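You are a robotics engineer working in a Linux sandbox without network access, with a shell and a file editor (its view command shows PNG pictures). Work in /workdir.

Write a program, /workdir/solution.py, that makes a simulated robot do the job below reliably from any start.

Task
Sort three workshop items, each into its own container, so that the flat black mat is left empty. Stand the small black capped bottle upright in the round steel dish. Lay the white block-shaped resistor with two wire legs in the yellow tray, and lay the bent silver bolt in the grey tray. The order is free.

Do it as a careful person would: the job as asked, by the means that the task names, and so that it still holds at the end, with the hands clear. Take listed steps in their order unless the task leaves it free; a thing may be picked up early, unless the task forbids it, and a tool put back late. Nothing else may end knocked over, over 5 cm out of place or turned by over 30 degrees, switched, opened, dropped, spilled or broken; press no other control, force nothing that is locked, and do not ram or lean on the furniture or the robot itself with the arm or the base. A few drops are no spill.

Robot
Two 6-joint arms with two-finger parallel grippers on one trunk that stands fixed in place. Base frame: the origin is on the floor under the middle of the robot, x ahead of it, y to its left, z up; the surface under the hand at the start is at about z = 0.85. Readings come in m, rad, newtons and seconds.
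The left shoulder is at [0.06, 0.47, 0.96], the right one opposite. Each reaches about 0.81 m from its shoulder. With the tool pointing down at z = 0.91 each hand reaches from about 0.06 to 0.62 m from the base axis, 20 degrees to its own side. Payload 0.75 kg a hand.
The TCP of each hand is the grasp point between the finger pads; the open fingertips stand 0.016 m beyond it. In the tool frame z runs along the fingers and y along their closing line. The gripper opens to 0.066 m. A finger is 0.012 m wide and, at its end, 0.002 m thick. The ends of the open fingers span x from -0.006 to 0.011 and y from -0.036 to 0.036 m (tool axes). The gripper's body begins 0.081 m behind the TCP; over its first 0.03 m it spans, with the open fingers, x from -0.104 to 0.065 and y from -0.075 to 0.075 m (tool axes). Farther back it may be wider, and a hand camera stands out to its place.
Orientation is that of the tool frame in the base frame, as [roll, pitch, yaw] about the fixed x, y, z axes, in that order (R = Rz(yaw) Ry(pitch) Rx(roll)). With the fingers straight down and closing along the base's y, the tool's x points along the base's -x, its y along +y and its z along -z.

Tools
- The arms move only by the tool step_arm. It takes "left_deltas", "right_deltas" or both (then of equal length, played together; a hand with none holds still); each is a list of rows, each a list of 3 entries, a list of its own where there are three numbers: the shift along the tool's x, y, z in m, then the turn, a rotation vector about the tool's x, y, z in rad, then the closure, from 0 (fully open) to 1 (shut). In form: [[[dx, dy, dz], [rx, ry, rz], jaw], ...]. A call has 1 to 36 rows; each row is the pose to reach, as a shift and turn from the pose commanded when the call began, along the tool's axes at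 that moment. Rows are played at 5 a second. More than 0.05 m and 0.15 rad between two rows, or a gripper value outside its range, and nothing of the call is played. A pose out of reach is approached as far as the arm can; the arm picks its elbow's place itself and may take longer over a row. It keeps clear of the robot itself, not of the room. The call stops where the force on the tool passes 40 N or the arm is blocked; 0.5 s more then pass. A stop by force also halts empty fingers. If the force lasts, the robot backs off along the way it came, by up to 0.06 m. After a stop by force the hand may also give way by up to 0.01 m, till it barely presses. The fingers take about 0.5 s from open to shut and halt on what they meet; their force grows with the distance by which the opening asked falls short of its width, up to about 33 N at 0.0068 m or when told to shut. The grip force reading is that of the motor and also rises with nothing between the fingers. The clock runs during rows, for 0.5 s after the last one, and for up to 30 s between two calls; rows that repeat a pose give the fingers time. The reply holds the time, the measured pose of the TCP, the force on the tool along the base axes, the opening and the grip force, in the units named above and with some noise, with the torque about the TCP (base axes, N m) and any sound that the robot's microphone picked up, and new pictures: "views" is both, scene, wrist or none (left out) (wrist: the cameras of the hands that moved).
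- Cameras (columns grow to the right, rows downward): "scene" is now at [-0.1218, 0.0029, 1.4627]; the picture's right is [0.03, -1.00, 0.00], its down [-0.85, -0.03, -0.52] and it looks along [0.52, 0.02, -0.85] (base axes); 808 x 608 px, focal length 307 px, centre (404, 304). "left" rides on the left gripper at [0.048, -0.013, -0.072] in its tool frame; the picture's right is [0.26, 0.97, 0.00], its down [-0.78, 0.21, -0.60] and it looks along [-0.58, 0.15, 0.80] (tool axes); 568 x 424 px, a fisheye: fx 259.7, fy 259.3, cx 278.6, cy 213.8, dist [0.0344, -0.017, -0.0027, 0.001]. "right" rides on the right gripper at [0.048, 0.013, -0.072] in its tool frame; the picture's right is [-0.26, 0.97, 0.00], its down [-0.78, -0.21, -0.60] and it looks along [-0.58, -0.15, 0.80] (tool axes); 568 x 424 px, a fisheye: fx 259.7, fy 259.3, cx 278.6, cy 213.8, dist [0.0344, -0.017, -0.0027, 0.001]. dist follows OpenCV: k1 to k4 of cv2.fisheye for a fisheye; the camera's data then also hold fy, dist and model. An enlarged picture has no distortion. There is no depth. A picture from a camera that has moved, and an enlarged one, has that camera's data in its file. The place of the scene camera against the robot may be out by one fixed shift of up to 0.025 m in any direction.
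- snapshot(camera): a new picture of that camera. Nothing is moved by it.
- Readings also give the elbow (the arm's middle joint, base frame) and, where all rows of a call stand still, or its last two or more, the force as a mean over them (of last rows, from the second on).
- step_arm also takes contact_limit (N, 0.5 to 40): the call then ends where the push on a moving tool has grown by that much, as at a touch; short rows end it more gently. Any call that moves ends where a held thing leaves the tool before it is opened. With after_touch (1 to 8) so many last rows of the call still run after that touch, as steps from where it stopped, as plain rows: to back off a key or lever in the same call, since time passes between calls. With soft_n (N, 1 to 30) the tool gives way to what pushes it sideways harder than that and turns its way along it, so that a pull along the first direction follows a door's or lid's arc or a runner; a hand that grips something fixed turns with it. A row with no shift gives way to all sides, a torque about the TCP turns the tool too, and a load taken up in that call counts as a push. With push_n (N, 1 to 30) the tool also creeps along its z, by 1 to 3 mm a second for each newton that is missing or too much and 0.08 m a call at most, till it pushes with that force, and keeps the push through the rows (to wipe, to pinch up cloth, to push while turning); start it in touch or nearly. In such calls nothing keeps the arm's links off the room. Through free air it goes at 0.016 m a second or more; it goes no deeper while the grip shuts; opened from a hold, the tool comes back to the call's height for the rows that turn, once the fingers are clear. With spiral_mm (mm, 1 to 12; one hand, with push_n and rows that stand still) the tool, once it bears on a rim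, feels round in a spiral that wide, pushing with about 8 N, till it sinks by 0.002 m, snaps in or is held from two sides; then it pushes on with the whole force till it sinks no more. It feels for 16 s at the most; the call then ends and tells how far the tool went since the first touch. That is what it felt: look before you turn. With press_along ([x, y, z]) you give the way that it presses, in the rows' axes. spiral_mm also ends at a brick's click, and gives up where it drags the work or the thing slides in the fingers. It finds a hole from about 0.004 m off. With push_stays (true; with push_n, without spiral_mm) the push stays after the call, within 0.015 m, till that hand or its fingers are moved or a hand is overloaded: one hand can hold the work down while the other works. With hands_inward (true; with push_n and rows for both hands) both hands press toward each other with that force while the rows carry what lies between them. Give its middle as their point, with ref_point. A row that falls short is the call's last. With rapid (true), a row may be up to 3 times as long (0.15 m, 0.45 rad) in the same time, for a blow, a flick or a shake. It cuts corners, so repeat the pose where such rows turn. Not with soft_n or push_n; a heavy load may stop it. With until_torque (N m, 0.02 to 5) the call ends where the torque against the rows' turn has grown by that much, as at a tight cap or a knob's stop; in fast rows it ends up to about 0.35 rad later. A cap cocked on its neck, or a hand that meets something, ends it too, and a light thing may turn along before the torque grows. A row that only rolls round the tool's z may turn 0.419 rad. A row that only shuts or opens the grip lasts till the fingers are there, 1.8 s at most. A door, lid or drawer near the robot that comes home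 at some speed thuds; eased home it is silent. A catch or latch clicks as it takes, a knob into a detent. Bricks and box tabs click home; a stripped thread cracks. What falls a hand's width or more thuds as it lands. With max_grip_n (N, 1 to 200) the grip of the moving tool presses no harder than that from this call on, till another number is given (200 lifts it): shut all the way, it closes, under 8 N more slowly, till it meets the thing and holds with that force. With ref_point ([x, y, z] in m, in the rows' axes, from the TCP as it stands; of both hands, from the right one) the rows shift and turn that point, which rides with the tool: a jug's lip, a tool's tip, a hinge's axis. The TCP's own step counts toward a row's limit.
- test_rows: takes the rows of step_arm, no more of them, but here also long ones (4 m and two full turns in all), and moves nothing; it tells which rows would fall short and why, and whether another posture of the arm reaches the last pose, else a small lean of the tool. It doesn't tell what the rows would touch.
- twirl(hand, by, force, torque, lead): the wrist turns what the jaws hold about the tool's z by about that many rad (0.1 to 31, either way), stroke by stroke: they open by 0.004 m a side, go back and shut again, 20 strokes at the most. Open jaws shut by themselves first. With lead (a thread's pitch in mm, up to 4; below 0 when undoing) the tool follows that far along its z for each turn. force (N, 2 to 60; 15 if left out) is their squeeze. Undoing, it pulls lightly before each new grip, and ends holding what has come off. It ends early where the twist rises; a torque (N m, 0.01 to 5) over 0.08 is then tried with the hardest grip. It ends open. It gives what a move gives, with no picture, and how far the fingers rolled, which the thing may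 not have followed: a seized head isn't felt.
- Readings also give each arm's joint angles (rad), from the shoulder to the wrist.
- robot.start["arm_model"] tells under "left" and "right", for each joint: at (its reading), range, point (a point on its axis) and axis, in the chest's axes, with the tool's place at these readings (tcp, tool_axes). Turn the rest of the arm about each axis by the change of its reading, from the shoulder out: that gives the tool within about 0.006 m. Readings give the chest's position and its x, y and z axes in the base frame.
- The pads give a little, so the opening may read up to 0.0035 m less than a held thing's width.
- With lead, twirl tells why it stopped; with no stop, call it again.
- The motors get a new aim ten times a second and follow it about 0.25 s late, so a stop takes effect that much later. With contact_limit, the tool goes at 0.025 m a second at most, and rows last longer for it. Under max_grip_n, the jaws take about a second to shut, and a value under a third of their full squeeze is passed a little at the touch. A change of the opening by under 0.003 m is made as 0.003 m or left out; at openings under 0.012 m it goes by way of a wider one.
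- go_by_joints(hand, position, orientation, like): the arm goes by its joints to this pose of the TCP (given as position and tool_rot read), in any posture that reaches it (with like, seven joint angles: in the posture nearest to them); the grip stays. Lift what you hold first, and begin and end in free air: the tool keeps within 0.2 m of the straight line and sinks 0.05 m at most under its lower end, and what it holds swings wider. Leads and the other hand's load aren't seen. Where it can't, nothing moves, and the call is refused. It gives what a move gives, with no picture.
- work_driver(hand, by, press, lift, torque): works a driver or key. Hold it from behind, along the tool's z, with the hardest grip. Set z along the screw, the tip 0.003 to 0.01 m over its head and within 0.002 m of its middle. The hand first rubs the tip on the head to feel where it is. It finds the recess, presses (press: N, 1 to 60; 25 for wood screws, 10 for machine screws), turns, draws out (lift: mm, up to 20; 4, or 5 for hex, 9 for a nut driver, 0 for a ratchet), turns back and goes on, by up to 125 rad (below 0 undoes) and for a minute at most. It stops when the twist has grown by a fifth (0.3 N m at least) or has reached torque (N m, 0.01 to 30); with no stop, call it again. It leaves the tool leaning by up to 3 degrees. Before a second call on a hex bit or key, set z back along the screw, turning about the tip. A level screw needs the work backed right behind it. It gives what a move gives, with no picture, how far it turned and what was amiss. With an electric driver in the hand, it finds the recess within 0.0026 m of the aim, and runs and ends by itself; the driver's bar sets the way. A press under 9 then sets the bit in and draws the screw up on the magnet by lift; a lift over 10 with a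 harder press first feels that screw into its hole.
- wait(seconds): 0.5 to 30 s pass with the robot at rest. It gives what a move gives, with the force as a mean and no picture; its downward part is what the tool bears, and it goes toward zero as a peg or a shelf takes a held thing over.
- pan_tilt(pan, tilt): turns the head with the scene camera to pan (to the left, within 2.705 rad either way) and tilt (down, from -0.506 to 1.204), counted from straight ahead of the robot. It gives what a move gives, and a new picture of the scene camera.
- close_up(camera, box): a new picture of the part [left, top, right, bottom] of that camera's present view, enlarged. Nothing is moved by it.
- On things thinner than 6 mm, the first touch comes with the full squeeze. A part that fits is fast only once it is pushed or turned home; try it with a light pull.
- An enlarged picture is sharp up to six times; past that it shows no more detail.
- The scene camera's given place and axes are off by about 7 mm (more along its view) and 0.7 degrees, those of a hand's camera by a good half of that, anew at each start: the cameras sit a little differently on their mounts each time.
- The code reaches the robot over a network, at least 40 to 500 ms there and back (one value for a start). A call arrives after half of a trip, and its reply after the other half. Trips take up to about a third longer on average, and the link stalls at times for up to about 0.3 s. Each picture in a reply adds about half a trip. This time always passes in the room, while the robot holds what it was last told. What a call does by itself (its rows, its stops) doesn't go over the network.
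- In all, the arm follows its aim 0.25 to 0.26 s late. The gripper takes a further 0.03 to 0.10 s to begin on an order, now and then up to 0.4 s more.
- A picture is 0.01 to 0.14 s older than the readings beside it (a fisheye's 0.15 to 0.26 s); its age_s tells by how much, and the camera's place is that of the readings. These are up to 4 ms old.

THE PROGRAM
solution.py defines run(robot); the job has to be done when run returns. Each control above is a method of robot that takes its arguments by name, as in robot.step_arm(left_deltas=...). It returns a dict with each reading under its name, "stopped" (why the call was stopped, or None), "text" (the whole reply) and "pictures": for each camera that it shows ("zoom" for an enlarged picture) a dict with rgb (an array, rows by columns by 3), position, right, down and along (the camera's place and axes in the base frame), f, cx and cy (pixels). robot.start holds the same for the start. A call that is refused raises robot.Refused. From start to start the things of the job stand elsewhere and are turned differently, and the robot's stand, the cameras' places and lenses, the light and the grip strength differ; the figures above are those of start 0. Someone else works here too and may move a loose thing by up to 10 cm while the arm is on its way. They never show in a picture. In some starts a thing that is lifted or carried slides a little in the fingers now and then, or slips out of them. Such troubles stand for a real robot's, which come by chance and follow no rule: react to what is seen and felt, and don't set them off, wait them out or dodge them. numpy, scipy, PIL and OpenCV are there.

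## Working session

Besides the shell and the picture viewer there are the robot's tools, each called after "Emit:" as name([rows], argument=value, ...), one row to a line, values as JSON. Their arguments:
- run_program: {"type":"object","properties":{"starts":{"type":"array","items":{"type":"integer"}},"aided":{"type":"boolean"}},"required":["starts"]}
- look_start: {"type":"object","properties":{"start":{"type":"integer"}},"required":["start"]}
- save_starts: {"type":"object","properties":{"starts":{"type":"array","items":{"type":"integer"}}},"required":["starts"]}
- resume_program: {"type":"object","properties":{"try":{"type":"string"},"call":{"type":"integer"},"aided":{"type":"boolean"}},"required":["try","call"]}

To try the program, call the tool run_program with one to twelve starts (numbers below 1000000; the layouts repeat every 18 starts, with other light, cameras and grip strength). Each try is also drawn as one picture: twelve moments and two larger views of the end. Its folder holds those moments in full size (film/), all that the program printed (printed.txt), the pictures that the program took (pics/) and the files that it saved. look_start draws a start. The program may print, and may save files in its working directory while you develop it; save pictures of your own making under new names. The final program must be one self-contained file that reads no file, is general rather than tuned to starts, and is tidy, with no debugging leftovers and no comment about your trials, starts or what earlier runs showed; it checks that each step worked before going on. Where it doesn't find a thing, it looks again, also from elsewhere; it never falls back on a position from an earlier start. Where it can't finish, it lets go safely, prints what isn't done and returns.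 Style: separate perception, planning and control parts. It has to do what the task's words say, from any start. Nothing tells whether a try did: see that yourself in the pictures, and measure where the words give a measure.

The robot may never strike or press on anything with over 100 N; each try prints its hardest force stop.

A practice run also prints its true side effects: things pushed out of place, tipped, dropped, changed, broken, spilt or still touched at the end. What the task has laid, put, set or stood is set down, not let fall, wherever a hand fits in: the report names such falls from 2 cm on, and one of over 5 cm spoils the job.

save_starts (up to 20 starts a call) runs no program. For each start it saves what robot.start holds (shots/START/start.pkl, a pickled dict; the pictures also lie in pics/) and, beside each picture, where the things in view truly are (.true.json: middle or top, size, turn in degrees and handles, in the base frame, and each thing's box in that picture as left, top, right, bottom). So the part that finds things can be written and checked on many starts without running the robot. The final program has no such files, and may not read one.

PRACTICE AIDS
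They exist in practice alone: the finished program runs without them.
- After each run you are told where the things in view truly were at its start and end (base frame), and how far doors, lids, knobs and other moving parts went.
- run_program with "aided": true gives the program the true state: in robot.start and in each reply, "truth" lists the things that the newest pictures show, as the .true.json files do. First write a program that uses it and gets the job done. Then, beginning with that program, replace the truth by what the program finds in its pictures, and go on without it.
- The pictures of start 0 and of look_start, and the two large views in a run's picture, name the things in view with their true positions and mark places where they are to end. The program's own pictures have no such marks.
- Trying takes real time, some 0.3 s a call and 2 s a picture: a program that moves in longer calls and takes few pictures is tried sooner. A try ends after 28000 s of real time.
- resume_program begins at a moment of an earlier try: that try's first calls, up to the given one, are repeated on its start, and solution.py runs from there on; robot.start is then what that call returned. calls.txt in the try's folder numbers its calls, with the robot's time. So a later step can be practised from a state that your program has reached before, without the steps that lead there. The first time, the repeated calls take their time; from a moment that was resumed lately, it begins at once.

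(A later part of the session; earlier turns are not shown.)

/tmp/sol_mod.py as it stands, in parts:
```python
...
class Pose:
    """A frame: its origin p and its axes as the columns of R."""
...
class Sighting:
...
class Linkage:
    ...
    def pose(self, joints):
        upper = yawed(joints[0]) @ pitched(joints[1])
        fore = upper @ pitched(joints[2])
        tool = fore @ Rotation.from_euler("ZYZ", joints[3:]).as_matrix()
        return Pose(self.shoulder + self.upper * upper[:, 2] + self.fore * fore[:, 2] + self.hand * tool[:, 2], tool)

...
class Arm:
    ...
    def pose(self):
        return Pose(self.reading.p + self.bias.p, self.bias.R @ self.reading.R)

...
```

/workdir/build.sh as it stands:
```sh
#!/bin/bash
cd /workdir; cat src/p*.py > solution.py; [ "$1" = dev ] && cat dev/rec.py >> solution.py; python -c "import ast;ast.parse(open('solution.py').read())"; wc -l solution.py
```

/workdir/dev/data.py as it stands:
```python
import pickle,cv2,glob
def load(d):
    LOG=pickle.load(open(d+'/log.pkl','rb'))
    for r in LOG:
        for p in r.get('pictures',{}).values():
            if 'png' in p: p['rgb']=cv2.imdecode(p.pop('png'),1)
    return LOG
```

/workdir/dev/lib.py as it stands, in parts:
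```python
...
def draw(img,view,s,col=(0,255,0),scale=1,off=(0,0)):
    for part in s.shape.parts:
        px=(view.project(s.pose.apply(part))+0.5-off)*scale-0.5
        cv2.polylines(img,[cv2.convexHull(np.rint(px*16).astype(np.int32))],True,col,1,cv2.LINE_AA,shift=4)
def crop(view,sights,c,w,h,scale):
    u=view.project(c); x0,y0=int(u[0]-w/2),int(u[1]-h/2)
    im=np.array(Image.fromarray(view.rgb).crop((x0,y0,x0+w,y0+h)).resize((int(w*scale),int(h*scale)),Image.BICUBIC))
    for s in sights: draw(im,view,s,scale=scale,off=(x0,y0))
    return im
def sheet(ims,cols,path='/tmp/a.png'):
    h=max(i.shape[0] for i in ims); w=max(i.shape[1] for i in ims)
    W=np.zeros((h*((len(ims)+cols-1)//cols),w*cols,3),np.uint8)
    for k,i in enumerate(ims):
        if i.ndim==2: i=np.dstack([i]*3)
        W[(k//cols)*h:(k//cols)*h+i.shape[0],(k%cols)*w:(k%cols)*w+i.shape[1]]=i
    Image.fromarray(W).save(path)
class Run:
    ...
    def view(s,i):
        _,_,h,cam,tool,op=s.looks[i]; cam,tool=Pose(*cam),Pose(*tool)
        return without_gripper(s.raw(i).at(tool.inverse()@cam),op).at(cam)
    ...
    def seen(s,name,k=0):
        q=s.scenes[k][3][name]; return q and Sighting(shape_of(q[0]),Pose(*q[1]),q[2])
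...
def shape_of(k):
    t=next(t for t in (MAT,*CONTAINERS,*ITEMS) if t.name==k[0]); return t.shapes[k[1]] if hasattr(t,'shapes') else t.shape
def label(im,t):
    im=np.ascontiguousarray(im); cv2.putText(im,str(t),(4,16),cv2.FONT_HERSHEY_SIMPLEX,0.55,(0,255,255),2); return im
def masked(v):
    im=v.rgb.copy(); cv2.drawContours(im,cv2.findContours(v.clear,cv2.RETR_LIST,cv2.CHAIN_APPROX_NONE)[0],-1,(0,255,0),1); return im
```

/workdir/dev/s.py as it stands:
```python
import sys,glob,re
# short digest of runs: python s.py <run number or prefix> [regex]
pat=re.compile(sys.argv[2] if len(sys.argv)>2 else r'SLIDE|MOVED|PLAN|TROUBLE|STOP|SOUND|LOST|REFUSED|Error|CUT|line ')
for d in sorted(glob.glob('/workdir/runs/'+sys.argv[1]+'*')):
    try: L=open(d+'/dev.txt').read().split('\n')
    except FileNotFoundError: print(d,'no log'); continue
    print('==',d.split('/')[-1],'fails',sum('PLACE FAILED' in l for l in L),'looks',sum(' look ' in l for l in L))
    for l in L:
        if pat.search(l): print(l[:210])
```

Emit:
run_program(starts=[0,2,7,9,12,16], aided=true)

```text
start 0: the program ran to its end; ended at 385 s after 215 calls; force stops 0; side effects: none; picture: runs/010_start0/film.png
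truly, at the start (base frame, m): flux bottle middle [0.4, 0.18, 0.887], turned -90.0 degrees; dish top [0.361, 0.398, 0.864], turned -83.0 degrees; power resistor middle [0.325, 0.175, 0.863], turned -90.0 degrees; parts tray top [0.414, -0.067, 0.852], turned -87.0 degrees; bent bolt middle [0.388, 0.115, 0.863], turned 81.0 degrees; scrap tray top [0.273, -0.112, 0.852], turned -31.0 degrees; flux bottle cap middle [0.4, 0.18, 0.911], turned -90.0 degrees; scrap tray middle [0.273, -0.112, 0.86], turned -31.0 degrees; new carbon filter middle [0.36, 0.15, 0.854], turned -90.0 degrees; capacitor middle [0.4, -0.04, 0.857], turned -95.0 degrees; ribbon cable middle [0.51, 0.212, 0.911], turned to -0.0 degrees (shut 0.0, open 40.0); brass standoff middle [0.399, -0.092, 0.854], turned -67.0 degrees; ribbon cable middle [0.469, 0.25, 0.866], turned to -0.0 degrees (shut 0.0, open 40.0); parts tray middle [0.414, -0.067, 0.86], turned -87.0 degrees; capacitor middle [0.428, -0.036, 0.857], turned -82.0 degrees; control knob middle [0.43, -0.094, 0.86], turned -87.0 degrees
truly, at the end (base frame, m): flux bottle middle [0.361, 0.397, 0.892], turned -25.0 degrees; dish top [0.361, 0.398, 0.864], turned -83.0 degrees; power resistor middle [0.413, -0.074, 0.856], turned -88.0 degrees; parts tray top [0.414, -0.067, 0.852], turned -87.0 degrees; bent bolt middle [0.271, -0.107, 0.856], turned -130.0 degrees; scrap tray top [0.273, -0.112, 0.852], turned -31.0 degrees; flux bottle cap middle [0.361, 0.397, 0.916], turned -25.0 degrees; steel parts dish middle [0.361, 0.398, 0.871], turned -83.0 degrees; board brush middle [0.366, -0.49, 0.858], turned -10.0 degrees; spliced wire middle [0.47, -0.521, 0.852], turned -82.0 degrees; battery middle [0.492, 0.442, 0.857],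 turned 7.0 degrees; battery middle [0.488, 0.412, 0.857], turned -10.0 degrees; used carbon filter middle [0.566, -0.61, 0.954], turned -90.0 degrees; brass wool middle [0.488, -0.385, 0.871], slid to -0.0 (shut 0.0, open 0.012); probe lead middle [0.537, 0.545, 0.863]; brass wool pot middle [0.488, -0.385, 0.865], turned -90.0 degrees
truly, parts that move: ribbon cable turns from 0 (shut) to 40 (open) degrees: -0 at the start, -0 to -0 on the way, -0 at the end; ribbon cable turns from 0 (shut) to 40 (open) degrees: -0 at the start, -0 to -0 on the way, -0 at the end; brass wool slides from 0 (shut) to 12 (open) mm: -0 at the start, -0 to -0 on the way, -0 at the end; fume fan switch turns from -12 (shut) to 12 (open) degrees: -12 at the start, -12 to -12 on the way, -12 at the end; ribbon cable turns from 0 (shut) to 40 (open) degrees: -0 at the start, -0 to -0 on the way, -0 at the end; wire loom turns from 0 (shut) to 40 (open) degrees: -0 at the start, -0 to -0 on the way, -0 at the end; wire loom turns from 0 (shut) to 40 (open) degrees: 0 at the start, 0 to 0 on the way, 0 at the end; output board turns from 0 (shut) to 40 (open) degrees: 0 at the start, 0 to 0 on the way, 0 at the end
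Looking again: the bottle is not in the fingers.
Looking again: the bottle lies otherwise than it seemed.
Looking again: the bottle is no longer where it was.
Looking again: the bolt is not in the fingers.
Looking again: the resistor is not in the fingers.
Looking again: the bottle lies otherwise than it seemed.
Looking again: the bottle lies otherwise than it seemed.
Done: all three items are in their containers.

start 2: the program ran to its end; ended at 399 s after 190 calls; force stops 0; side effects: none; picture: runs/010_start2/film.png
truly, at the start (base frame, m): flux bottle middle [0.45, -0.02, 0.887], turned -90.0 degrees; dish top [0.36, 0.136, 0.864], turned 40.0 degrees; power resistor middle [0.387, -0.034, 0.863], turned 164.0 degrees; parts tray top [0.348, -0.193, 0.852], turned -104.0 degrees; bent bolt middle [0.4, -0.085, 0.863], turned -90.0 degrees; scrap tray top [0.35, -0.324, 0.852], turned -60.0 degrees; steel parts dish middle [0.36, 0.136, 0.871], turned 40.0 degrees; flux bottle cap middle [0.45, -0.02, 0.911], turned -90.0 degrees; new carbon filter middle [0.41, -0.05, 0.854], turned -90.0 degrees; ribbon cable middle [0.519, 0.05, 0.866], turned to -0.0 degrees (shut 0.0, open 40.0); brass standoff middle [0.327, -0.213, 0.854], turned -84.0 degrees; control knob middle [0.356, -0.224, 0.86], turned -104.0 degrees; parts tray middle [0.348, -0.193, 0.86], turned -104.0 degrees; capacitor middle [0.342, -0.163, 0.857], turned -112.0 degrees; ribbon cable middle [0.56, 0.012, 0.911], turned to -0.0 degrees (shut 0.0, open 40.0); capacitor middle [0.37, -0.168, 0.857], turned -99.0 degrees
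truly, at the end (base frame, m): flux bottle middle [0.357, 0.141, 0.892], turned -89.0 degrees; dish top [0.36, 0.136, 0.864], turned 40.0 degrees; power resistor middle [0.348, -0.2, 0.856], turned -105.0 degrees; parts tray top [0.348, -0.193, 0.852], turned -104.0 degrees; bent bolt middle [0.363, -0.266, 0.874], turned 10.0 degrees; scrap tray top [0.35, -0.324, 0.852], turned -60.0 degrees; scrap tray middle [0.35, -0.324, 0.86], turned -60.0 degrees; case lid middle [0.415, 0.68, 0.853], turned -78.0 degrees; board brush middle [0.416, -0.69, 0.858], turned -10.0 degrees; brass wool middle [0.538, -0.585, 0.871], slid to -0.0 (shut 0.0, open 0.012); brass wool pot middle [0.538, -0.585, 0.865], turned -90.0 degrees; control knob middle [0.356, -0.224, 0.86], turned -104.0 degrees; brass standoff middle [0.327, -0.213, 0.854], turned -84.0 degrees; probe lead middle [0.587, 0.495, 0.863]; lamp board middle [0.565, -0.38, 0.859], turned -86.0 degrees; parts tray middle [0.348, -0.193, 0.86], turned -104.0 degrees
truly, parts that move: ribbon cable turns from 0 (shut) to 40 (open) degrees: -0 at the start, -0 to -0 on the way, -0 at the end; ribbon cable turns from 0 (shut) to 40 (open) degrees: -0 at the start, -0 to -0 on the way, -0 at the end; brass wool slides from 0 (shut) to 12 (open) mm: -0 at the start, -0 to -0 on the way, -0 at the end; ribbon cable turns from 0 (shut) to 40 (open) degrees: -0 at the start, -0 to -0 on the way, -0 at the end; output board turns from 0 (shut) to 40 (open) degrees: 0 at the start, 0 to 0 on the way, 0 at the end; wire loom turns from 0 (shut) to 40 (open) degrees: 0 at the start, 0 to 0 on the way, 0 at the end; wire loom turns from 0 (shut) to 40 (open) degrees: -0 at the start, -0 to -0 on the way, -0 at the end; wire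 loom turns from 0 (shut) to 40 (open) degrees: 0 at the start, 0 to 0 on the way, 0 at the end
Looking again: the bottle is not in the fingers.
Looking again: the bolt is not in the fingers.
Looking again: the bolt is no longer where it was.
Looking again: the resistor is not in the fingers.
Looking again: the bolt is out of reach.
Looking again: the bolt is out of reach.
Not done: the bolt is not in the grey tray.

start 7: the program ran to its end; ended at 401 s after 208 calls; force stops 0; side effects: tray capacitor was pushed out of place; tray capacitor was pushed out of place; picture: runs/010_start7/film.png
truly, at the start (base frame, m): flux bottle middle [0.45, 0.18, 0.887], turned -90.0 degrees; dish top [0.32, 0.4, 0.864], turned 176.0 degrees; power resistor middle [0.354, 0.164, 0.863], turned -63.0 degrees; parts tray top [0.411, 0.012, 0.852], turned 78.0 degrees; bent bolt middle [0.441, 0.116, 0.863], turned -76.0 degrees; scrap tray top [0.29, 0.022, 0.852], turned 158.0 degrees; scrap tray middle [0.29, 0.022, 0.86], turned 158.0 degrees; flux bottle cap middle [0.45, 0.18, 0.911], turned -90.0 degrees; steel parts dish middle [0.32, 0.4, 0.871], turned 176.0 degrees; capacitor middle [0.39, -0.014, 0.857], turned 83.0 degrees; control knob middle [0.402, 0.042, 0.86], turned 78.0 degrees; parts tray middle [0.411, 0.012, 0.86], turned 78.0 degrees; capacitor middle [0.418, -0.018, 0.857], turned 70.0 degrees; ribbon cable middle [0.519, 0.25, 0.866], turned to -0.0 degrees (shut 0.0, open 40.0); brass standoff middle [0.432, 0.032, 0.854], turned 98.0 degrees; ribbon cable middle [0.56, 0.212, 0.911], turned to -0.0 degrees (shut 0.0, open 40.0)
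truly, at the end (base frame, m): flux bottle middle [0.317, 0.399, 0.892], turned -69.0 degrees; dish top [0.32, 0.4, 0.864], turned 176.0 degrees; power resistor middle [0.408, 0.021, 0.856], turned -108.0 degrees; parts tray top [0.412, 0.018, 0.852], turned 81.0 degrees; bent bolt middle [0.396, 0.08, 0.854], turned -90.0 degrees; scrap tray top [0.29, 0.022, 0.852], turned 158.0 degrees; flux bottle cap middle [0.317, 0.399, 0.916], turned -69.0 degrees; steel parts dish middle [0.32, 0.4, 0.871], turned 176.0 degrees; board brush middle [0.416, -0.49, 0.858], turned -10.0 degrees; spliced wire middle [0.52, -0.522, 0.852], turned -82.0 degrees; brass wool middle [0.538, -0.385, 0.871], slid to -0.0 (shut 0.0, open 0.012); battery middle [0.542, 0.442, 0.857], turned 7.0 degrees; brass wool pot middle [0.538, -0.385, 0.865], turned -90.0 degrees; used carbon filter middle [0.616, -0.61, 0.954], turned -90.0 degrees; battery middle [0.538, 0.412, 0.857], turned -10.0 degrees; probe lead middle [0.587, 0.545, 0.863]
truly, parts that move: ribbon cable turns from 0 (shut) to 40 (open) degrees: -0 at the start, -0 to -0 on the way, -0 at the end; ribbon cable turns from 0 (shut) to 40 (open) degrees: -0 at the start, -0 to -0 on the way, -0 at the end; brass wool slides from 0 (shut) to 12 (open) mm: -0 at the start, -0 to -0 on the way, -0 at the end; fume fan switch turns from -12 (shut) to 12 (open) degrees: -12 at the start, -12 to -12 on the way, -12 at the end; ribbon cable turns from 0 (shut) to 40 (open) degrees: -0 at the start, -0 to -0 on the way, -0 at the end; wire loom turns from 0 (shut) to 40 (open) degrees: -0 at the start, -0 to -0 on the way, -0 at the end; wire loom turns from 0 (shut) to 40 (open) degrees: 0 at the start, 0 to 0 on the way, 0 at the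 end; output board turns from 0 (shut) to 40 (open) degrees: 0 at the start, 0 to 0 on the way, 0 at the end
Looking again: the bottle is not in the fingers.
Looking again: the bolt is not in the fingers.
Looking again: the bolt lies otherwise than it seemed.
Looking again: the bolt lies otherwise than it seemed.
Looking again: the resistor is not in the fingers.
Looking again: the bolt is no longer where it was.
Looking again: the bolt is not in the fingers.
Looking again: the bolt lies otherwise than it seemed.
Looking again: the bolt is not in the fingers.
Looking again: the bolt lies otherwise than it seemed.
Not done: the bolt is not in the grey tray.

start 9: the program ran to its end; ended at 316 s after 170 calls; force stops 0; side effects: flux bottle was dropped, not set down; flux bottle was let fall 5 cm into its place; picture: runs/010_start9/film.png
truly, at the start (base frame, m): flux bottle middle [0.45, 0.08, 0.887], turned -90.0 degrees; dish top [0.344, 0.213, 0.864], turned -166.0 degrees; power resistor middle [0.384, 0.087, 0.863], turned 139.0 degrees; parts tray top [0.461, -0.187, 0.852], turned 95.0 degrees; bent bolt middle [0.4, 0.015, 0.863], turned -90.0 degrees; scrap tray top [0.305, -0.232, 0.852], turned -34.0 degrees; case lid middle [0.415, 0.78, 0.853], turned -78.0 degrees; scrap tray middle [0.305, -0.232, 0.86], turned -34.0 degrees; control knob middle [0.444, -0.16, 0.86], turned 95.0 degrees; capacitor middle [0.448, -0.218, 0.857], turned 100.0 degrees; parts tray middle [0.461, -0.187, 0.86], turned 95.0 degrees; flux bottle cap middle [0.45, 0.08, 0.911], turned -90.0 degrees; new carbon filter middle [0.41, 0.05, 0.854], turned -90.0 degrees; capacitor middle [0.476, -0.214, 0.857], turned 87.0 degrees; probe lead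 middle [0.587, 0.595, 0.863]; stubby screwdriver middle [0.62, 0.84, 0.866], turned 10.0 degrees
truly, at the end (base frame, m): flux bottle middle [0.342, 0.213, 0.892], turned -90.0 degrees; dish top [0.344, 0.213, 0.864], turned -166.0 degrees; power resistor middle [0.464, -0.188, 0.856], turned 89.0 degrees; parts tray top [0.461, -0.187, 0.852], turned 95.0 degrees; bent bolt middle [0.31, -0.231, 0.856], turned 54.0 degrees; scrap tray top [0.305, -0.232, 0.852], turned -34.0 degrees; board brush middle [0.416, -0.59, 0.858], turned -10.0 degrees; brass wool middle [0.538, -0.485, 0.871], slid to -0.0 (shut 0.0, open 0.012); brass wool pot middle [0.538, -0.485, 0.865], turned -90.0 degrees; spliced wire middle [0.52, -0.621, 0.852], turned -82.0 degrees; flux bottle cap middle [0.342, 0.213, 0.916], turned -90.0 degrees; scrap tray middle [0.305, -0.232, 0.86], turned -34.0 degrees; case lid middle [0.415, 0.78, 0.853], turned -78.0 degrees; steel parts dish middle [0.344, 0.213, 0.871], turned -166.0 degrees; probe lead middle [0.587, 0.445, 0.863]; probe lead middle [0.587, 0.595, 0.863]
truly, parts that move: brass wool slides from 0 (shut) to 12 (open) mm: -0 at the start, -0 to -0 on the way, -0 at the end; ribbon cable turns from 0 (shut) to 40 (open) degrees: -0 at the start, -0 to -0 on the way, -0 at the end; output board turns from 0 (shut) to 40 (open) degrees: 0 at the start, 0 to 0 on the way, 0 at the end; wire loom turns from 0 (shut) to 40 (open) degrees: 0 at the start, 0 to 0 on the way, 0 at the end; wire loom turns from 0 (shut) to 40 (open) degrees: -0 at the start, -0 to -0 on the way, -0 at the end; wire loom turns from 0 (shut) to 40 (open) degrees: 0 at the start, 0 to 0 on the way, 0 at the end; ribbon cable turns from 0 (shut) to 40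 (open) degrees: -0 at the start, -0 to -0 on the way, -0 at the end; ribbon cable turns from 0 (shut) to 40 (open) degrees: -0 at the start, -0 to -0 on the way, -0 at the end
Looking again: the bottle is not in the fingers.
Looking again: the bolt is not in the fingers.
Looking again: the resistor is not in the fingers.
Done: all three items are in their containers.

start 12: the program ran to its end; ended at 375 s after 201 calls; force stops 0; side effects: flux bottle was dropped, not set down; flux bottle was let fall 6 cm into its place; picture: runs/010_start12/film.png
truly, at the start (base frame, m): flux bottle middle [0.4, -0.02, 0.887], turned -90.0 degrees; dish top [0.309, 0.121, 0.864], turned -93.0 degrees; power resistor middle [0.33, -0.021, 0.863], turned -131.0 degrees; parts tray top [0.416, -0.178, 0.852], turned -13.0 degrees; bent bolt middle [0.35, -0.085, 0.863], turned -90.0 degrees; scrap tray top [0.274, -0.293, 0.852], turned -4.0 degrees; flux bottle cap middle [0.4, -0.02, 0.911], turned -90.0 degrees; steel parts dish middle [0.309, 0.121, 0.871], turned -93.0 degrees; new carbon filter middle [0.36, -0.05, 0.854], turned -90.0 degrees; ribbon cable middle [0.469, 0.05, 0.866], turned to -0.0 degrees (shut 0.0, open 40.0); ribbon cable middle [0.51, 0.012, 0.911], turned to -0.0 degrees (shut 0.0, open 40.0); scrap tray middle [0.274, -0.293, 0.86], turned -4.0 degrees; capacitor middle [0.386, -0.184, 0.857], turned -21.0 degrees; capacitor middle [0.39, -0.156, 0.857], turned -8.0 degrees; parts tray middle [0.416, -0.178, 0.86], turned -13.0 degrees; brass standoff middle [0.436, -0.199, 0.854], turned 7.0 degrees
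truly, at the end (base frame, m): flux bottle middle [0.306, 0.116, 0.892], turned -51.0 degrees; dish top [0.305, 0.123, 0.864], turned -97.0 degrees; power resistor middle [0.418, -0.177, 0.856], turned 168.0 degrees; parts tray top [0.416, -0.178, 0.852], turned -13.0 degrees; bent bolt middle [0.271, -0.295, 0.856], turned -96.0 degrees; scrap tray top [0.274, -0.293, 0.852], turned -4.0 degrees; case lid middle [0.365, 0.68, 0.853], turned -78.0 degrees; board brush middle [0.366, -0.69, 0.858], turned -10.0 degrees; brass wool middle [0.488, -0.585, 0.871], slid to -0.0 (shut 0.0, open 0.012); scrap tray middle [0.274, -0.293, 0.86], turned -4.0 degrees; brass wool pot middle [0.488, -0.585, 0.865], turned -90.0 degrees; probe lead middle [0.537, 0.495, 0.863]; solder dispenser middle [0.556, -0.455, 0.858], turned 10.0 degrees; spliced wire middle [0.47, -0.721, 0.852], turned -82.0 degrees; lamp board middle [0.515, -0.38, 0.859], turned -86.0 degrees; probe lead middle [0.537, 0.345, 0.863]
truly, parts that move: ribbon cable turns from 0 (shut) to 40 (open) degrees: -0 at the start, -0 to -0 on the way, -0 at the end; ribbon cable turns from 0 (shut) to 40 (open) degrees: -0 at the start, -0 to -0 on the way, -0 at the end; brass wool slides from 0 (shut) to 12 (open) mm: -0 at the start, -0 to -0 on the way, -0 at the end; wire loom turns from 0 (shut) to 40 (open) degrees: -0 at the start, -0 to -0 on the way, -0 at the end; wire loom turns from 0 (shut) to 40 (open) degrees: 0 at the start, 0 to 0 on the way, 0 at the end; wire loom turns from 0 (shut) to 40 (open) degrees: 0 at the start, 0 to 0 on the way, 0 at the end; ribbon cable turns from 0 (shut) to 40 (open) degrees: -0 at the start, -0 to -0 on the way, -0 at the end; wire loom turns from 0 (shut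) to 40 (open) degrees: 0 at the start, 0 to 0 on the way, 0 at the end
Looking again: the bottle is not in the fingers.
Looking again: the bottle lies otherwise than it seemed.
Looking again: the bolt is not in the fingers.
Looking again: the resistor lies otherwise than it seemed.
Looking again: the resistor is not in the fingers.
Done: all three items are in their containers.

start 16: the program ran to its end; ended at 401 s after 243 calls; force stops 0; side effects: flux bottle was dropped, not set down; flux bottle was let fall 7 cm into its place; picture: runs/010_start16/film.png
truly, at the start (base frame, m): flux bottle middle [0.45, -0.02, 0.887], turned -90.0 degrees; dish top [0.411, 0.232, 0.864], turned -88.0 degrees; power resistor middle [0.383, -0.029, 0.863], turned 0.0 degrees; parts tray top [0.46, -0.23, 0.852], turned -90.0 degrees; bent bolt middle [0.4, -0.085, 0.863], turned -90.0 degrees; scrap tray top [0.348, -0.342, 0.852], turned -178.0 degrees; flux bottle cap middle [0.45, -0.02, 0.911], turned -90.0 degrees; new carbon filter middle [0.41, -0.05, 0.854], turned -90.0 degrees; capacitor middle [0.447, -0.202, 0.857], turned -98.0 degrees; steel parts dish middle [0.411, 0.232, 0.871], turned -88.0 degrees; parts tray middle [0.46, -0.23, 0.86], turned -90.0 degrees; ribbon cable middle [0.519, 0.05, 0.866], turned to -0.0 degrees (shut 0.0, open 40.0); capacitor middle [0.475, -0.2, 0.857], turned -85.0 degrees; scrap tray middle [0.348, -0.342, 0.86], turned -178.0 degrees; control knob middle [0.475, -0.258, 0.86], turned -90.0 degrees; ribbon cable middle [0.56, 0.012, 0.911], turned to -0.0 degrees (shut 0.0, open 40.0)
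truly, at the end (base frame, m): flux bottle middle [0.414, 0.23, 0.892], turned -153.0 degrees; dish top [0.411, 0.232, 0.864], turned -88.0 degrees; power resistor middle [0.463, -0.232, 0.856], turned -90.0 degrees; parts tray top [0.46, -0.23, 0.852], turned -90.0 degrees; bent bolt middle [0.345, -0.344, 0.856], turned -90.0 degrees; scrap tray top [0.348, -0.342, 0.852], turned -178.0 degrees; scrap tray middle [0.348, -0.342, 0.86], turned -178.0 degrees; case lid middle [0.415, 0.68, 0.853], turned -78.0 degrees; board brush middle [0.416, -0.69, 0.858], turned -10.0 degrees; brass wool middle [0.538, -0.585, 0.871], slid to -0.0 (shut 0.0, open 0.012); brass wool pot middle [0.538, -0.585, 0.865], turned -90.0 degrees; flux bottle cap middle [0.414, 0.23, 0.916], turned -153.0 degrees; probe lead middle [0.587, 0.495, 0.863]; brass standoff middle [0.444, -0.254, 0.854], turned -70.0 degrees; control knob middle [0.475, -0.258, 0.86], turned -90.0 degrees; spliced wire middle [0.52, -0.722, 0.852], turned -82.0 degrees
truly, parts that move: ribbon cable turns from 0 (shut) to 40 (open) degrees: -0 at the start, -0 to -0 on the way, -0 at the end; ribbon cable turns from 0 (shut) to 40 (open) degrees: -0 at the start, -0 to -0 on the way, -0 at the end; ribbon cable turns from 0 (shut) to 40 (open) degrees: -0 at the start, -0 to -0 on the way, -0 at the end; brass wool slides from 0 (shut) to 12 (open) mm: -0 at the start, -0 to -0 on the way, -0 at the end; output board turns from 0 (shut) to 40 (open) degrees: 0 at the start, 0 to 0 on the way, 0 at the end; wire loom turns from 0 (shut) to 40 (open) degrees: 0 at the start, 0 to 0 on the way, 0 at the end; mode dial turns from 0 (shut) to 270 (open) degrees: 0 at the start, 0 to 0 on the way, 0 at the end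; wire loom turns from 0 (shut) to 40 (open) degrees: 0 at the start, 0 to 0 on the way, 0 at the end
Looking again: the bottle is not in the fingers.
Looking again: the bolt is not in the fingers.
Looking again: the resistor is not in the fingers.
Looking again: the resistor lies otherwise than it seemed.
Done: all three items are in their containers.
```

```bash
cd /workdir/dev && for s in 0 2 7; do python s.py 010_start$s 'PLAN|TROUBLE|STAGED|spot|SOUND|STOP|SCENE' | sed -E 's/steel 0.*black 0 [^;]*; //' | cut -c1-190; done
```

```text
== 010_start0 fails 0 looks 51
[8 11s] SCENE bottle 0 0.63 [393 200 859] y0; bolt 0 0.77 [378 134 859] y174; resi
[8 11s] PLAN bottle left cost 0.00 0.00 lean 0 roll 0 steel dish [353.9 420.  864. ] y30
[13 31s]   spot bottle 0 0.54 [-0.  -0.6  0. ]
[22 47s] STAGED DROP bottle 12 20
[25 52s] TROUBLE the bottle is not in the fingers
[25 52s] TROUBLE the bottle is not in the fingers
[32 61s] SCENE bottle 1 0.47 [377 266 850] y115; bolt 0 0.78 [379 134 859] y174; r
[32 61s] PLAN bottle left cost 1.13 2.47 lean 36 roll 0 steel dish [353.9 420.  864. ] y135
[34 72s]   spot bottle 1 0.43 [ 3.8 23.7  0. ]
[34 72s] TROUBLE the bottle lies otherwise than it seemed
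[40 83s] SCENE bottle 1 0.39 [388 274 850] y123; bolt 0 0.78 [378 134 859] y174; r
[40 83s] PLAN bottle left cost 1.12 2.47 lean 36 roll 0 steel dish [354. 420. 864.] y135
[42 89s]   spot bottle 1 0.40 [-7.5 15.9  0. ]
[47 98s] TROUBLE the bottle is no longer where it was
[53 106s] SCENE bottle 1 0.33 [377 266 850] y115; bolt 0 0.78 [378 134 859] y174; 
[53 106s] PLAN bolt left cost 0.92 0.15 lean 12 roll 0 grey tray [266.8 -93.  852. ] y149
[55 118s]   spot bolt 0 0.73 [-0.6 -0.5  0. ]
[65 132s] STAGED DROP bolt 5 20
[68 136s] TROUBLE the bolt is not in the fingers
[68 136s] TROUBLE the bolt is not in the fingers
[76 148s] SCENE bottle 1 0.47 [377 266 850] y115; bolt 0 0.61 [357  93 850] y170; 
[76 148s] PLAN bolt left cost 1.11 0.50 lean 13 roll 5 grey tray [267.1 -89.7 852. ] y-37
[78 158s]   spot bolt 0 0.63 [-1.2  0.5  0. ]
[107 203s] SCENE bottle 1 0.47 [377 266 850] y115; bolt 0 0.60 [265 -86 852] y-37;
[107 203s] PLAN resistor left cost 0.51 1.56 lean 24 roll 0 yellow tray [406. -53. 852.] y93
[109 210s]   spot resistor 0 0.62 [0.3 1.3 0. ]
[120 223s] STAGED DROP resistor 3 21
[123 228s] TROUBLE the resistor is not in the fingers
[123 228s] TROUBLE the resistor is not in the fingers
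[131 239s] SCENE bottle 1 0.47 [377 266 850] y115; bolt 0 0.60 [265 -86 852] y-37;
[131 239s] PLAN resistor left cost 0.50 1.56 lean 24 roll 0 yellow tray [406. -53. 852.] y93
[133 247s]   spot resistor 0 0.74 [0.5 1.3 0. ]
[159 282s] SCENE bottle 1 0.47 [377 266 850] y115; bolt 0 0.60 [265 -86 852] y-37;
[159 282s] PLAN bottle left cost 1.13 2.47 lean 36 roll 0 steel dish [353.9 420.  864. ] y135
[161 290s]   spot bottle 0 0.33 [ 4.4 24.4  0. ]
[161 290s] TROUBLE the bottle lies otherwise than it seemed
[167 302s] SCENE bottle 0 0.39 [380 286 850] y0; bolt 0 0.60 [265 -86 852] y-37; r
[167 302s] PLAN bottle left cost 0.00 0.00 lean 0 roll 0 steel dish [353.9 420.  864. ] y15
[169 309s]   spot bottle 1 0.28 [ 5.  -4.7  0. ]
[169 309s] TROUBLE the bottle lies otherwise than it seemed
[175 318s] SCENE bottle 1 0.47 [372 276 850] y-61; bolt 0 0.60 [265 -86 852] y-37;
[175 318s] PLAN bottle left cost 1.10 2.60 lean 36 roll 0 steel dish [353.9 420.  864. ] y-30
[177 326s]   spot bottle 1 0.37 [12.5  4.4  0. ]
[215 385s] SCENE bottle 0 0.70 [354 419 864] y0; bolt 0 0.60 [265 -86 852] y-37; r
== 010_start2 fails 0 looks 41
[8 13s] SCENE bottle 0 0.62 [454 -22 859] y0; bolt 0 0.70 [406 -85 859] y3;
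[8 13s] PLAN bottle left cost 0.78 0.49 lean 24 roll 0 steel dish [363.4 133.1 864. ] y0
[13 37s]   spot bottle 0 0.53 [-0.3  0.5  0. ]
[25 59s] STAGED DROP bottle 7 17
[28 64s] TROUBLE the bottle is not in the fingers
[28 64s] TROUBLE the bottle is not in the fingers
[35 76s] SCENE bottle 0 0.74 [418  30 850] y0; bolt 0 0.69 [406 -85 859] y3
[35 76s] PLAN bottle left cost 0.12 0.12 lean 12 roll 0 steel dish [363.4 133.1 864. ] y0
[37 90s]   spot bottle 0 0.57 [ 0.2 -0.4  0. ]
[74 152s] SCENE bottle 0 0.64 [361 138 864] y0; bolt 0 0.70 [406 -85 859] y
[74 152s] PLAN bolt right cost 0.03 0.00 lean 0 roll 0 grey tray [ 356.5 -326.4  852. ] y120
[79 169s]   spot bolt 0 0.77 [0.3 0.7 0. ]
[92 193s] STAGED DROP bolt 20 27
[95 198s] TROUBLE the bolt is not in the fingers
[95 198s] TROUBLE the bolt is not in the fingers
[103 210s] SCENE bottle 0 0.64 [361 138 864] y0; bolt 0 0.41 [ 387 -242  85
[103 210s] PLAN bolt right cost 3.20 0.13 lean 12 roll 0 grey tray [ 359.5 -325.4  852. ] y-63
[105 221s]   spot bolt None
[110 229s] TROUBLE the bolt is no longer where it was
[116 238s] SCENE bottle 0 0.64 [361 138 864] y0; bolt -; resistor 0 0.74 [3
[118 248s]   spot bolt 0 0.40 [-87.2  38.7   0. ]
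[123 253s] SCENE bottle 0 0.63 [361 138 864] y0; bolt 0 0.30 [193 419 850] 
[123 253s] PLAN resistor right cost 0.01 0.28 lean 0 roll 0 yellow tray [ 355.2 -198.8  852. ] y-104
[125 267s]   spot resistor 0 0.71 [-0.2  0.2  0. ]
[134 282s] STAGED DROP resistor 4 21
[137 287s] TROUBLE the resistor is not in the fingers
[137 287s] TROUBLE the resistor is not in the fingers
[145 300s] SCENE bottle 0 0.64 [361 138 864] y0; bolt 0 0.30 [193 419 850] 
[145 300s] PLAN resistor right cost 0.01 0.28 lean 0 roll 0 yellow tray [ 355.2 -198.8  852. ] y-104
[147 314s]   spot resistor 0 0.75 [0.  0.1 0. ]
[176 362s] SCENE bottle 0 0.64 [361 138 864] y0; bolt 0 0.30 [193 419 850] 
[176 362s] TROUBLE the bolt is out of reach
[179 362s] SCENE bottle 0 0.64 [361 138 864] y0; bolt -; resistor 0 0.86 [ 
[181 382s]   spot bolt 1 0.39 [-88.6  56.    0. ]
[187 389s] SCENE bottle 0 0.64 [361 138 864] y0; bolt 1 0.31 [191 436 850] 
[187 389s] TROUBLE the bolt is out of reach
[190 389s] SCENE bottle 0 0.64 [361 138 864] y0; bolt -; resistor 0 0.86 [ 
== 010_start7 fails 0 looks 43
[8 11s] SCENE bottle 0 0.60 [468 174 859] y0; bolt 0 0.59 [460 113 859] y14; resi
[8 11s] PLAN bottle left cost 0.00 0.00 lean 0 roll 0 steel dish [340.8 396.9 864. ] y15
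[13 31s]   spot bottle 0 0.53 [0.4 0.1 0. ]
[26 49s] STAGED DROP bottle 10 22
[29 54s] TROUBLE the bottle is not in the fingers
[29 54s] TROUBLE the bottle is not in the fingers
[36 62s] SCENE bottle 0 0.61 [418 271 850] y0; bolt 0 0.58 [461 113 859] y14; res
[36 62s] PLAN bottle left cost 0.00 0.00 lean 0 roll 0 steel dish [340.8 396.9 864. ] y15
[38 73s]   spot bottle 0 0.48 [ 0.6 -0.5  0. ]
[77 129s] SCENE bottle 0 0.66 [338 396 864] y0; bolt 0 0.58 [461 113 859] y14; re
[77 129s] PLAN bolt left cost 0.03 0.02 lean 0 roll 0 grey tray [306.   18.1 852. ] y158
[79 141s]   spot bolt 0 0.81 [-1.6 -0.5  0. ]
[91 157s] STAGED DROP bolt 13 31
[94 162s] TROUBLE the bolt is not in the fingers
[94 162s] TROUBLE the bolt is not in the fingers
[101 171s] SCENE bottle 0 0.66 [338 396 864] y0; bolt 0 0.49 [438  62 850] y141; 
[101 171s] PLAN bolt left cost 1.26 0.07 lean 8 roll -5 grey tray [306.   18.1 852. ] y158
[103 182s]   spot bolt 0 0.76 [ 5.4 37.9  9. ]
[103 182s] TROUBLE the bolt lies otherwise than it seemed
[109 194s] SCENE bottle 0 0.66 [338 396 864] y0; bolt 0 0.53 [443 100 859] y-138;
[109 194s] PLAN bolt left cost 0.13 0.02 lean 0 roll 0 grey tray [306.   18.1 852. ] y158
[111 205s]   spot bolt 1 0.50 [-27.7 -19.3  -9. ]
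[111 205s] TROUBLE the bolt lies otherwise than it seemed
[117 215s] SCENE bottle 0 0.66 [338 396 864] y0; bolt 1 0.57 [415  80 850] y36; r
[117 215s] PLAN resistor left cost 0.27 1.60 lean 18 roll 0 yellow tray [429.6   5.5 852. ] y72
[119 226s]   spot resistor 0 0.75 [-0.1  0.6  0. ]
[130 241s] STAGED DROP resistor 13 14
[133 246s] TROUBLE the resistor is not in the fingers
[133 246s] TROUBLE the resistor is not in the fingers
[141 258s] SCENE bottle 0 0.66 [338 396 864] y0; bolt 1 0.59 [415  80 850] y36; r
[141 258s] PLAN bolt left cost 2.49 0.16 lean 12 roll 0 grey tray [306.   18.1 852. ] y158
[143 270s]   spot bolt 1 0.59 [ 9.7 -6.1  0. ]
[148 276s] TROUBLE the bolt is no longer where it was
[154 285s] SCENE bottle 0 0.66 [338 396 864] y0; bolt 1 0.59 [426  68 850] y-6; r
[154 285s] PLAN bolt left cost 5.69 0.18 lean 13 roll 5 grey tray [306.   18.1 852. ] y-22
[156 296s]   spot bolt 1 0.53 [-0.3  1.6  0. ]
[164 308s] TROUBLE the bolt is not in the fingers
[164 308s] TROUBLE the bolt is not in the fingers
[172 321s] SCENE bottle 0 0.66 [338 396 864] y0; bolt 0 0.51 [403  59 850] y78; r
[172 321s] PLAN bolt left cost 4.85 0.16 lean 10 roll 10 grey tray [306.   18.1 852. ] y-22
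[174 332s]   spot bolt 0 0.40 [14.2 14.3  0. ]
[174 332s] TROUBLE the bolt lies otherwise than it seemed
[180 344s] SCENE bottle 0 0.66 [338 396 864] y0; bolt 0 0.65 [418  74 850] y-1; r
[180 344s] PLAN bolt left cost 5.68 0.17 lean 13 roll 5 grey tray [306.   18.1 852. ] y-22
[182 352s]   spot bolt 0 0.31 [-1.8  0.2  0. ]
[192 365s] TROUBLE the bolt is not in the fingers
[192 365s] TROUBLE the bolt is not in the fingers
[200 378s] SCENE bottle 0 0.66 [338 396 864] y0; bolt 0 0.49 [401  62 850] y82; r
[200 378s] PLAN bolt left cost 5.26 0.17 lean 13 roll -5 grey tray [306.   18.1 852. ] y158
[202 389s]   spot bolt 0 0.43 [13.3 15.8  0. ]
[202 389s] TROUBLE the bolt lies otherwise than it seemed
[208 401s] SCENE bottle 0 0.65 [338 396 864] y0; bolt 0 0.62 [416  77 850] y-1; r
```

```bash
cd /workdir/dev && cat > t36.py <<'EOF'
from lib import *
import sys
ims=[]
def scene_at(R,i): return [k for k,e in enumerate(R.scenes) if e[1]==i][0]
def head(st,i,name,c=None):
    R=Run(st); k=scene_at(R,i); v=R.head(k); s=R.seen(name,k)
    ims.append(label(crop(v,[s] if s else [],s.pose.p if c is None else np.array(c),200,150,2),'%s head %d'%(st,i)))
def hand(st,i):
    R=Run(st); v=R.view(i); im=masked(v)
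    for e in R.EV:
        if e[0]=='follow' and e[1]==i: draw(im,v,Sighting(shape_of(e[2]),Pose(*e[4]),0),(0,255,255))
    ims.append(label(cv2.resize(im,(400,300),interpolation=cv2.INTER_AREA),'%s %d'%(st,i)))
if __name__=='__main__':
    head('0',32,'bottle'); hand('0',34); hand('0',47)
    head('2',103,'bolt'); hand('2',105); hand('2',118)
    head('7',101,'bolt'); hand('7',103); hand('7',156)
    sheet(ims,3)
EOF
python t36.py; grep -h "truth flux" ../runs/010_start0/dev.txt | sed -n 4,12p;  grep -h "truth bent" ../runs/010_start2/dev.txt | tail -2; grep -h "truth bent\|truth parts" ../runs/010_start7/dev.txt | tail -14
```

```text
[188 347s]    truth flux bottle [0.36, 0.406, 0.964] yaw -25.0 tilt 3 [0.934, 0.993]
[191 349s]    truth flux bottle [0.361, 0.4, 0.964] yaw -25.0 tilt 0 [0.936, 0.992]
[193 352s]    truth flux bottle [0.361, 0.398, 0.924] yaw -26.0 tilt 1 [0.896, 0.952]
[195 354s]    truth flux bottle [0.36, 0.396, 0.922] yaw -25.0 tilt 1 [0.894, 0.95]
[196 356s]    truth flux bottle [0.36, 0.397, 0.919] yaw -26.0 tilt 1 [0.891, 0.947]
[197 358s]    truth flux bottle [0.36, 0.397, 0.916] yaw -26.0 tilt 1 [0.888, 0.944]
[198 360s]    truth flux bottle [0.359, 0.397, 0.913] yaw -25.0 tilt 1 [0.885, 0.941]
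[199 361s]    truth flux bottle [0.359, 0.397, 0.909] yaw -26.0 tilt 1 [0.881, 0.937]
[200 363s]    truth flux bottle [0.359, 0.398, 0.906] yaw -25.0 tilt 1 [0.878, 0.934]
[107 226s]    truth bent bolt [0.365, -0.268, 0.874] yaw 6.0 tilt 0 [0.868, 0.879]
[109 229s]    truth bent bolt [0.363, -0.266, 0.874] yaw 10.0 tilt 0 [0.868, 0.879]
[158 300s]    truth parts tray [0.412, 0.011, 0.86] yaw 78.0 tilt 0 [0.85, 0.87]
[162 305s]    truth parts tray [0.414, 0.01, 0.86] yaw 78.0 tilt 0 [0.85, 0.87]
[164 308s]    truth bent bolt [0.398, 0.077, 0.854] yaw -93.0 tilt 0 [0.848, 0.859]
[164 308s]    truth parts tray [0.409, 0.018, 0.86] yaw 78.0 tilt 0 [0.85, 0.87]
[165 310s]    truth parts tray [0.411, 0.016, 0.86] yaw 78.0 tilt 0 [0.85, 0.87]
[166 312s]    truth parts tray [0.41, 0.017, 0.86] yaw 78.0 tilt 0 [0.85, 0.87]
[184 356s]    truth parts tray [0.413, 0.015, 0.86] yaw 79.0 tilt 0 [0.85, 0.87]
[186 358s]    truth parts tray [0.414, 0.014, 0.86] yaw 79.0 tilt 0 [0.85, 0.87]
[188 360s]    truth parts tray [0.415, 0.015, 0.86] yaw 80.0 tilt 0 [0.85, 0.87]
[192 365s]    truth bent bolt [0.396, 0.08, 0.854] yaw -90.0 tilt 0 [0.848, 0.859]
[192 365s]    truth parts tray [0.409, 0.022, 0.86] yaw 80.0 tilt 0 [0.85, 0.87]
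[193 367s]    truth parts tray [0.413, 0.017, 0.86] yaw 80.0 tilt 0 [0.85, 0.87]
[194 369s]    truth parts tray [0.411, 0.02, 0.86] yaw 80.0 tilt 0 [0.85, 0.87]
[201 389s]    truth parts tray [0.412, 0.018, 0.86] yaw 81.0 tilt 0 [0.85, 0.87]
```

View /tmp/a.png

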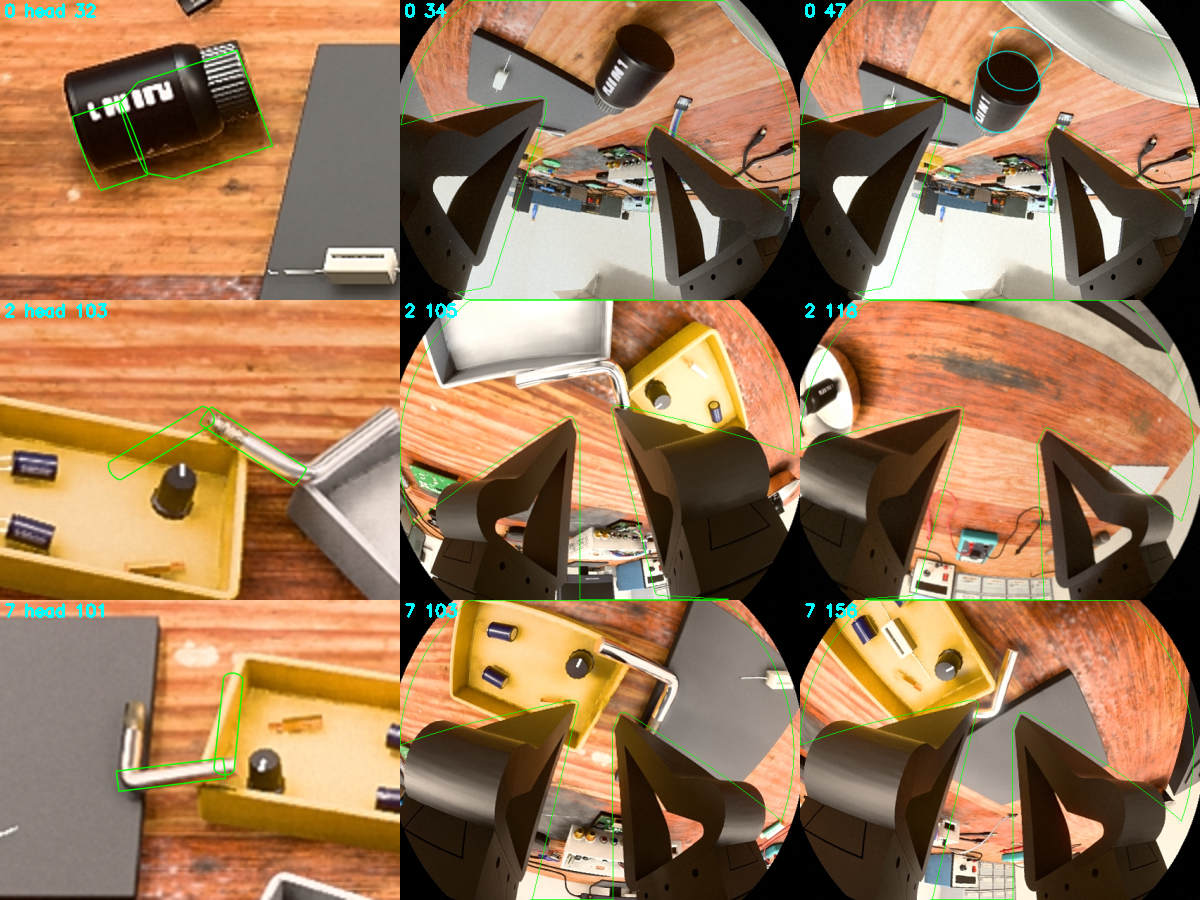

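```bash
cd /workdir && ./build.sh dev
```

```text
1605 solution.py
```

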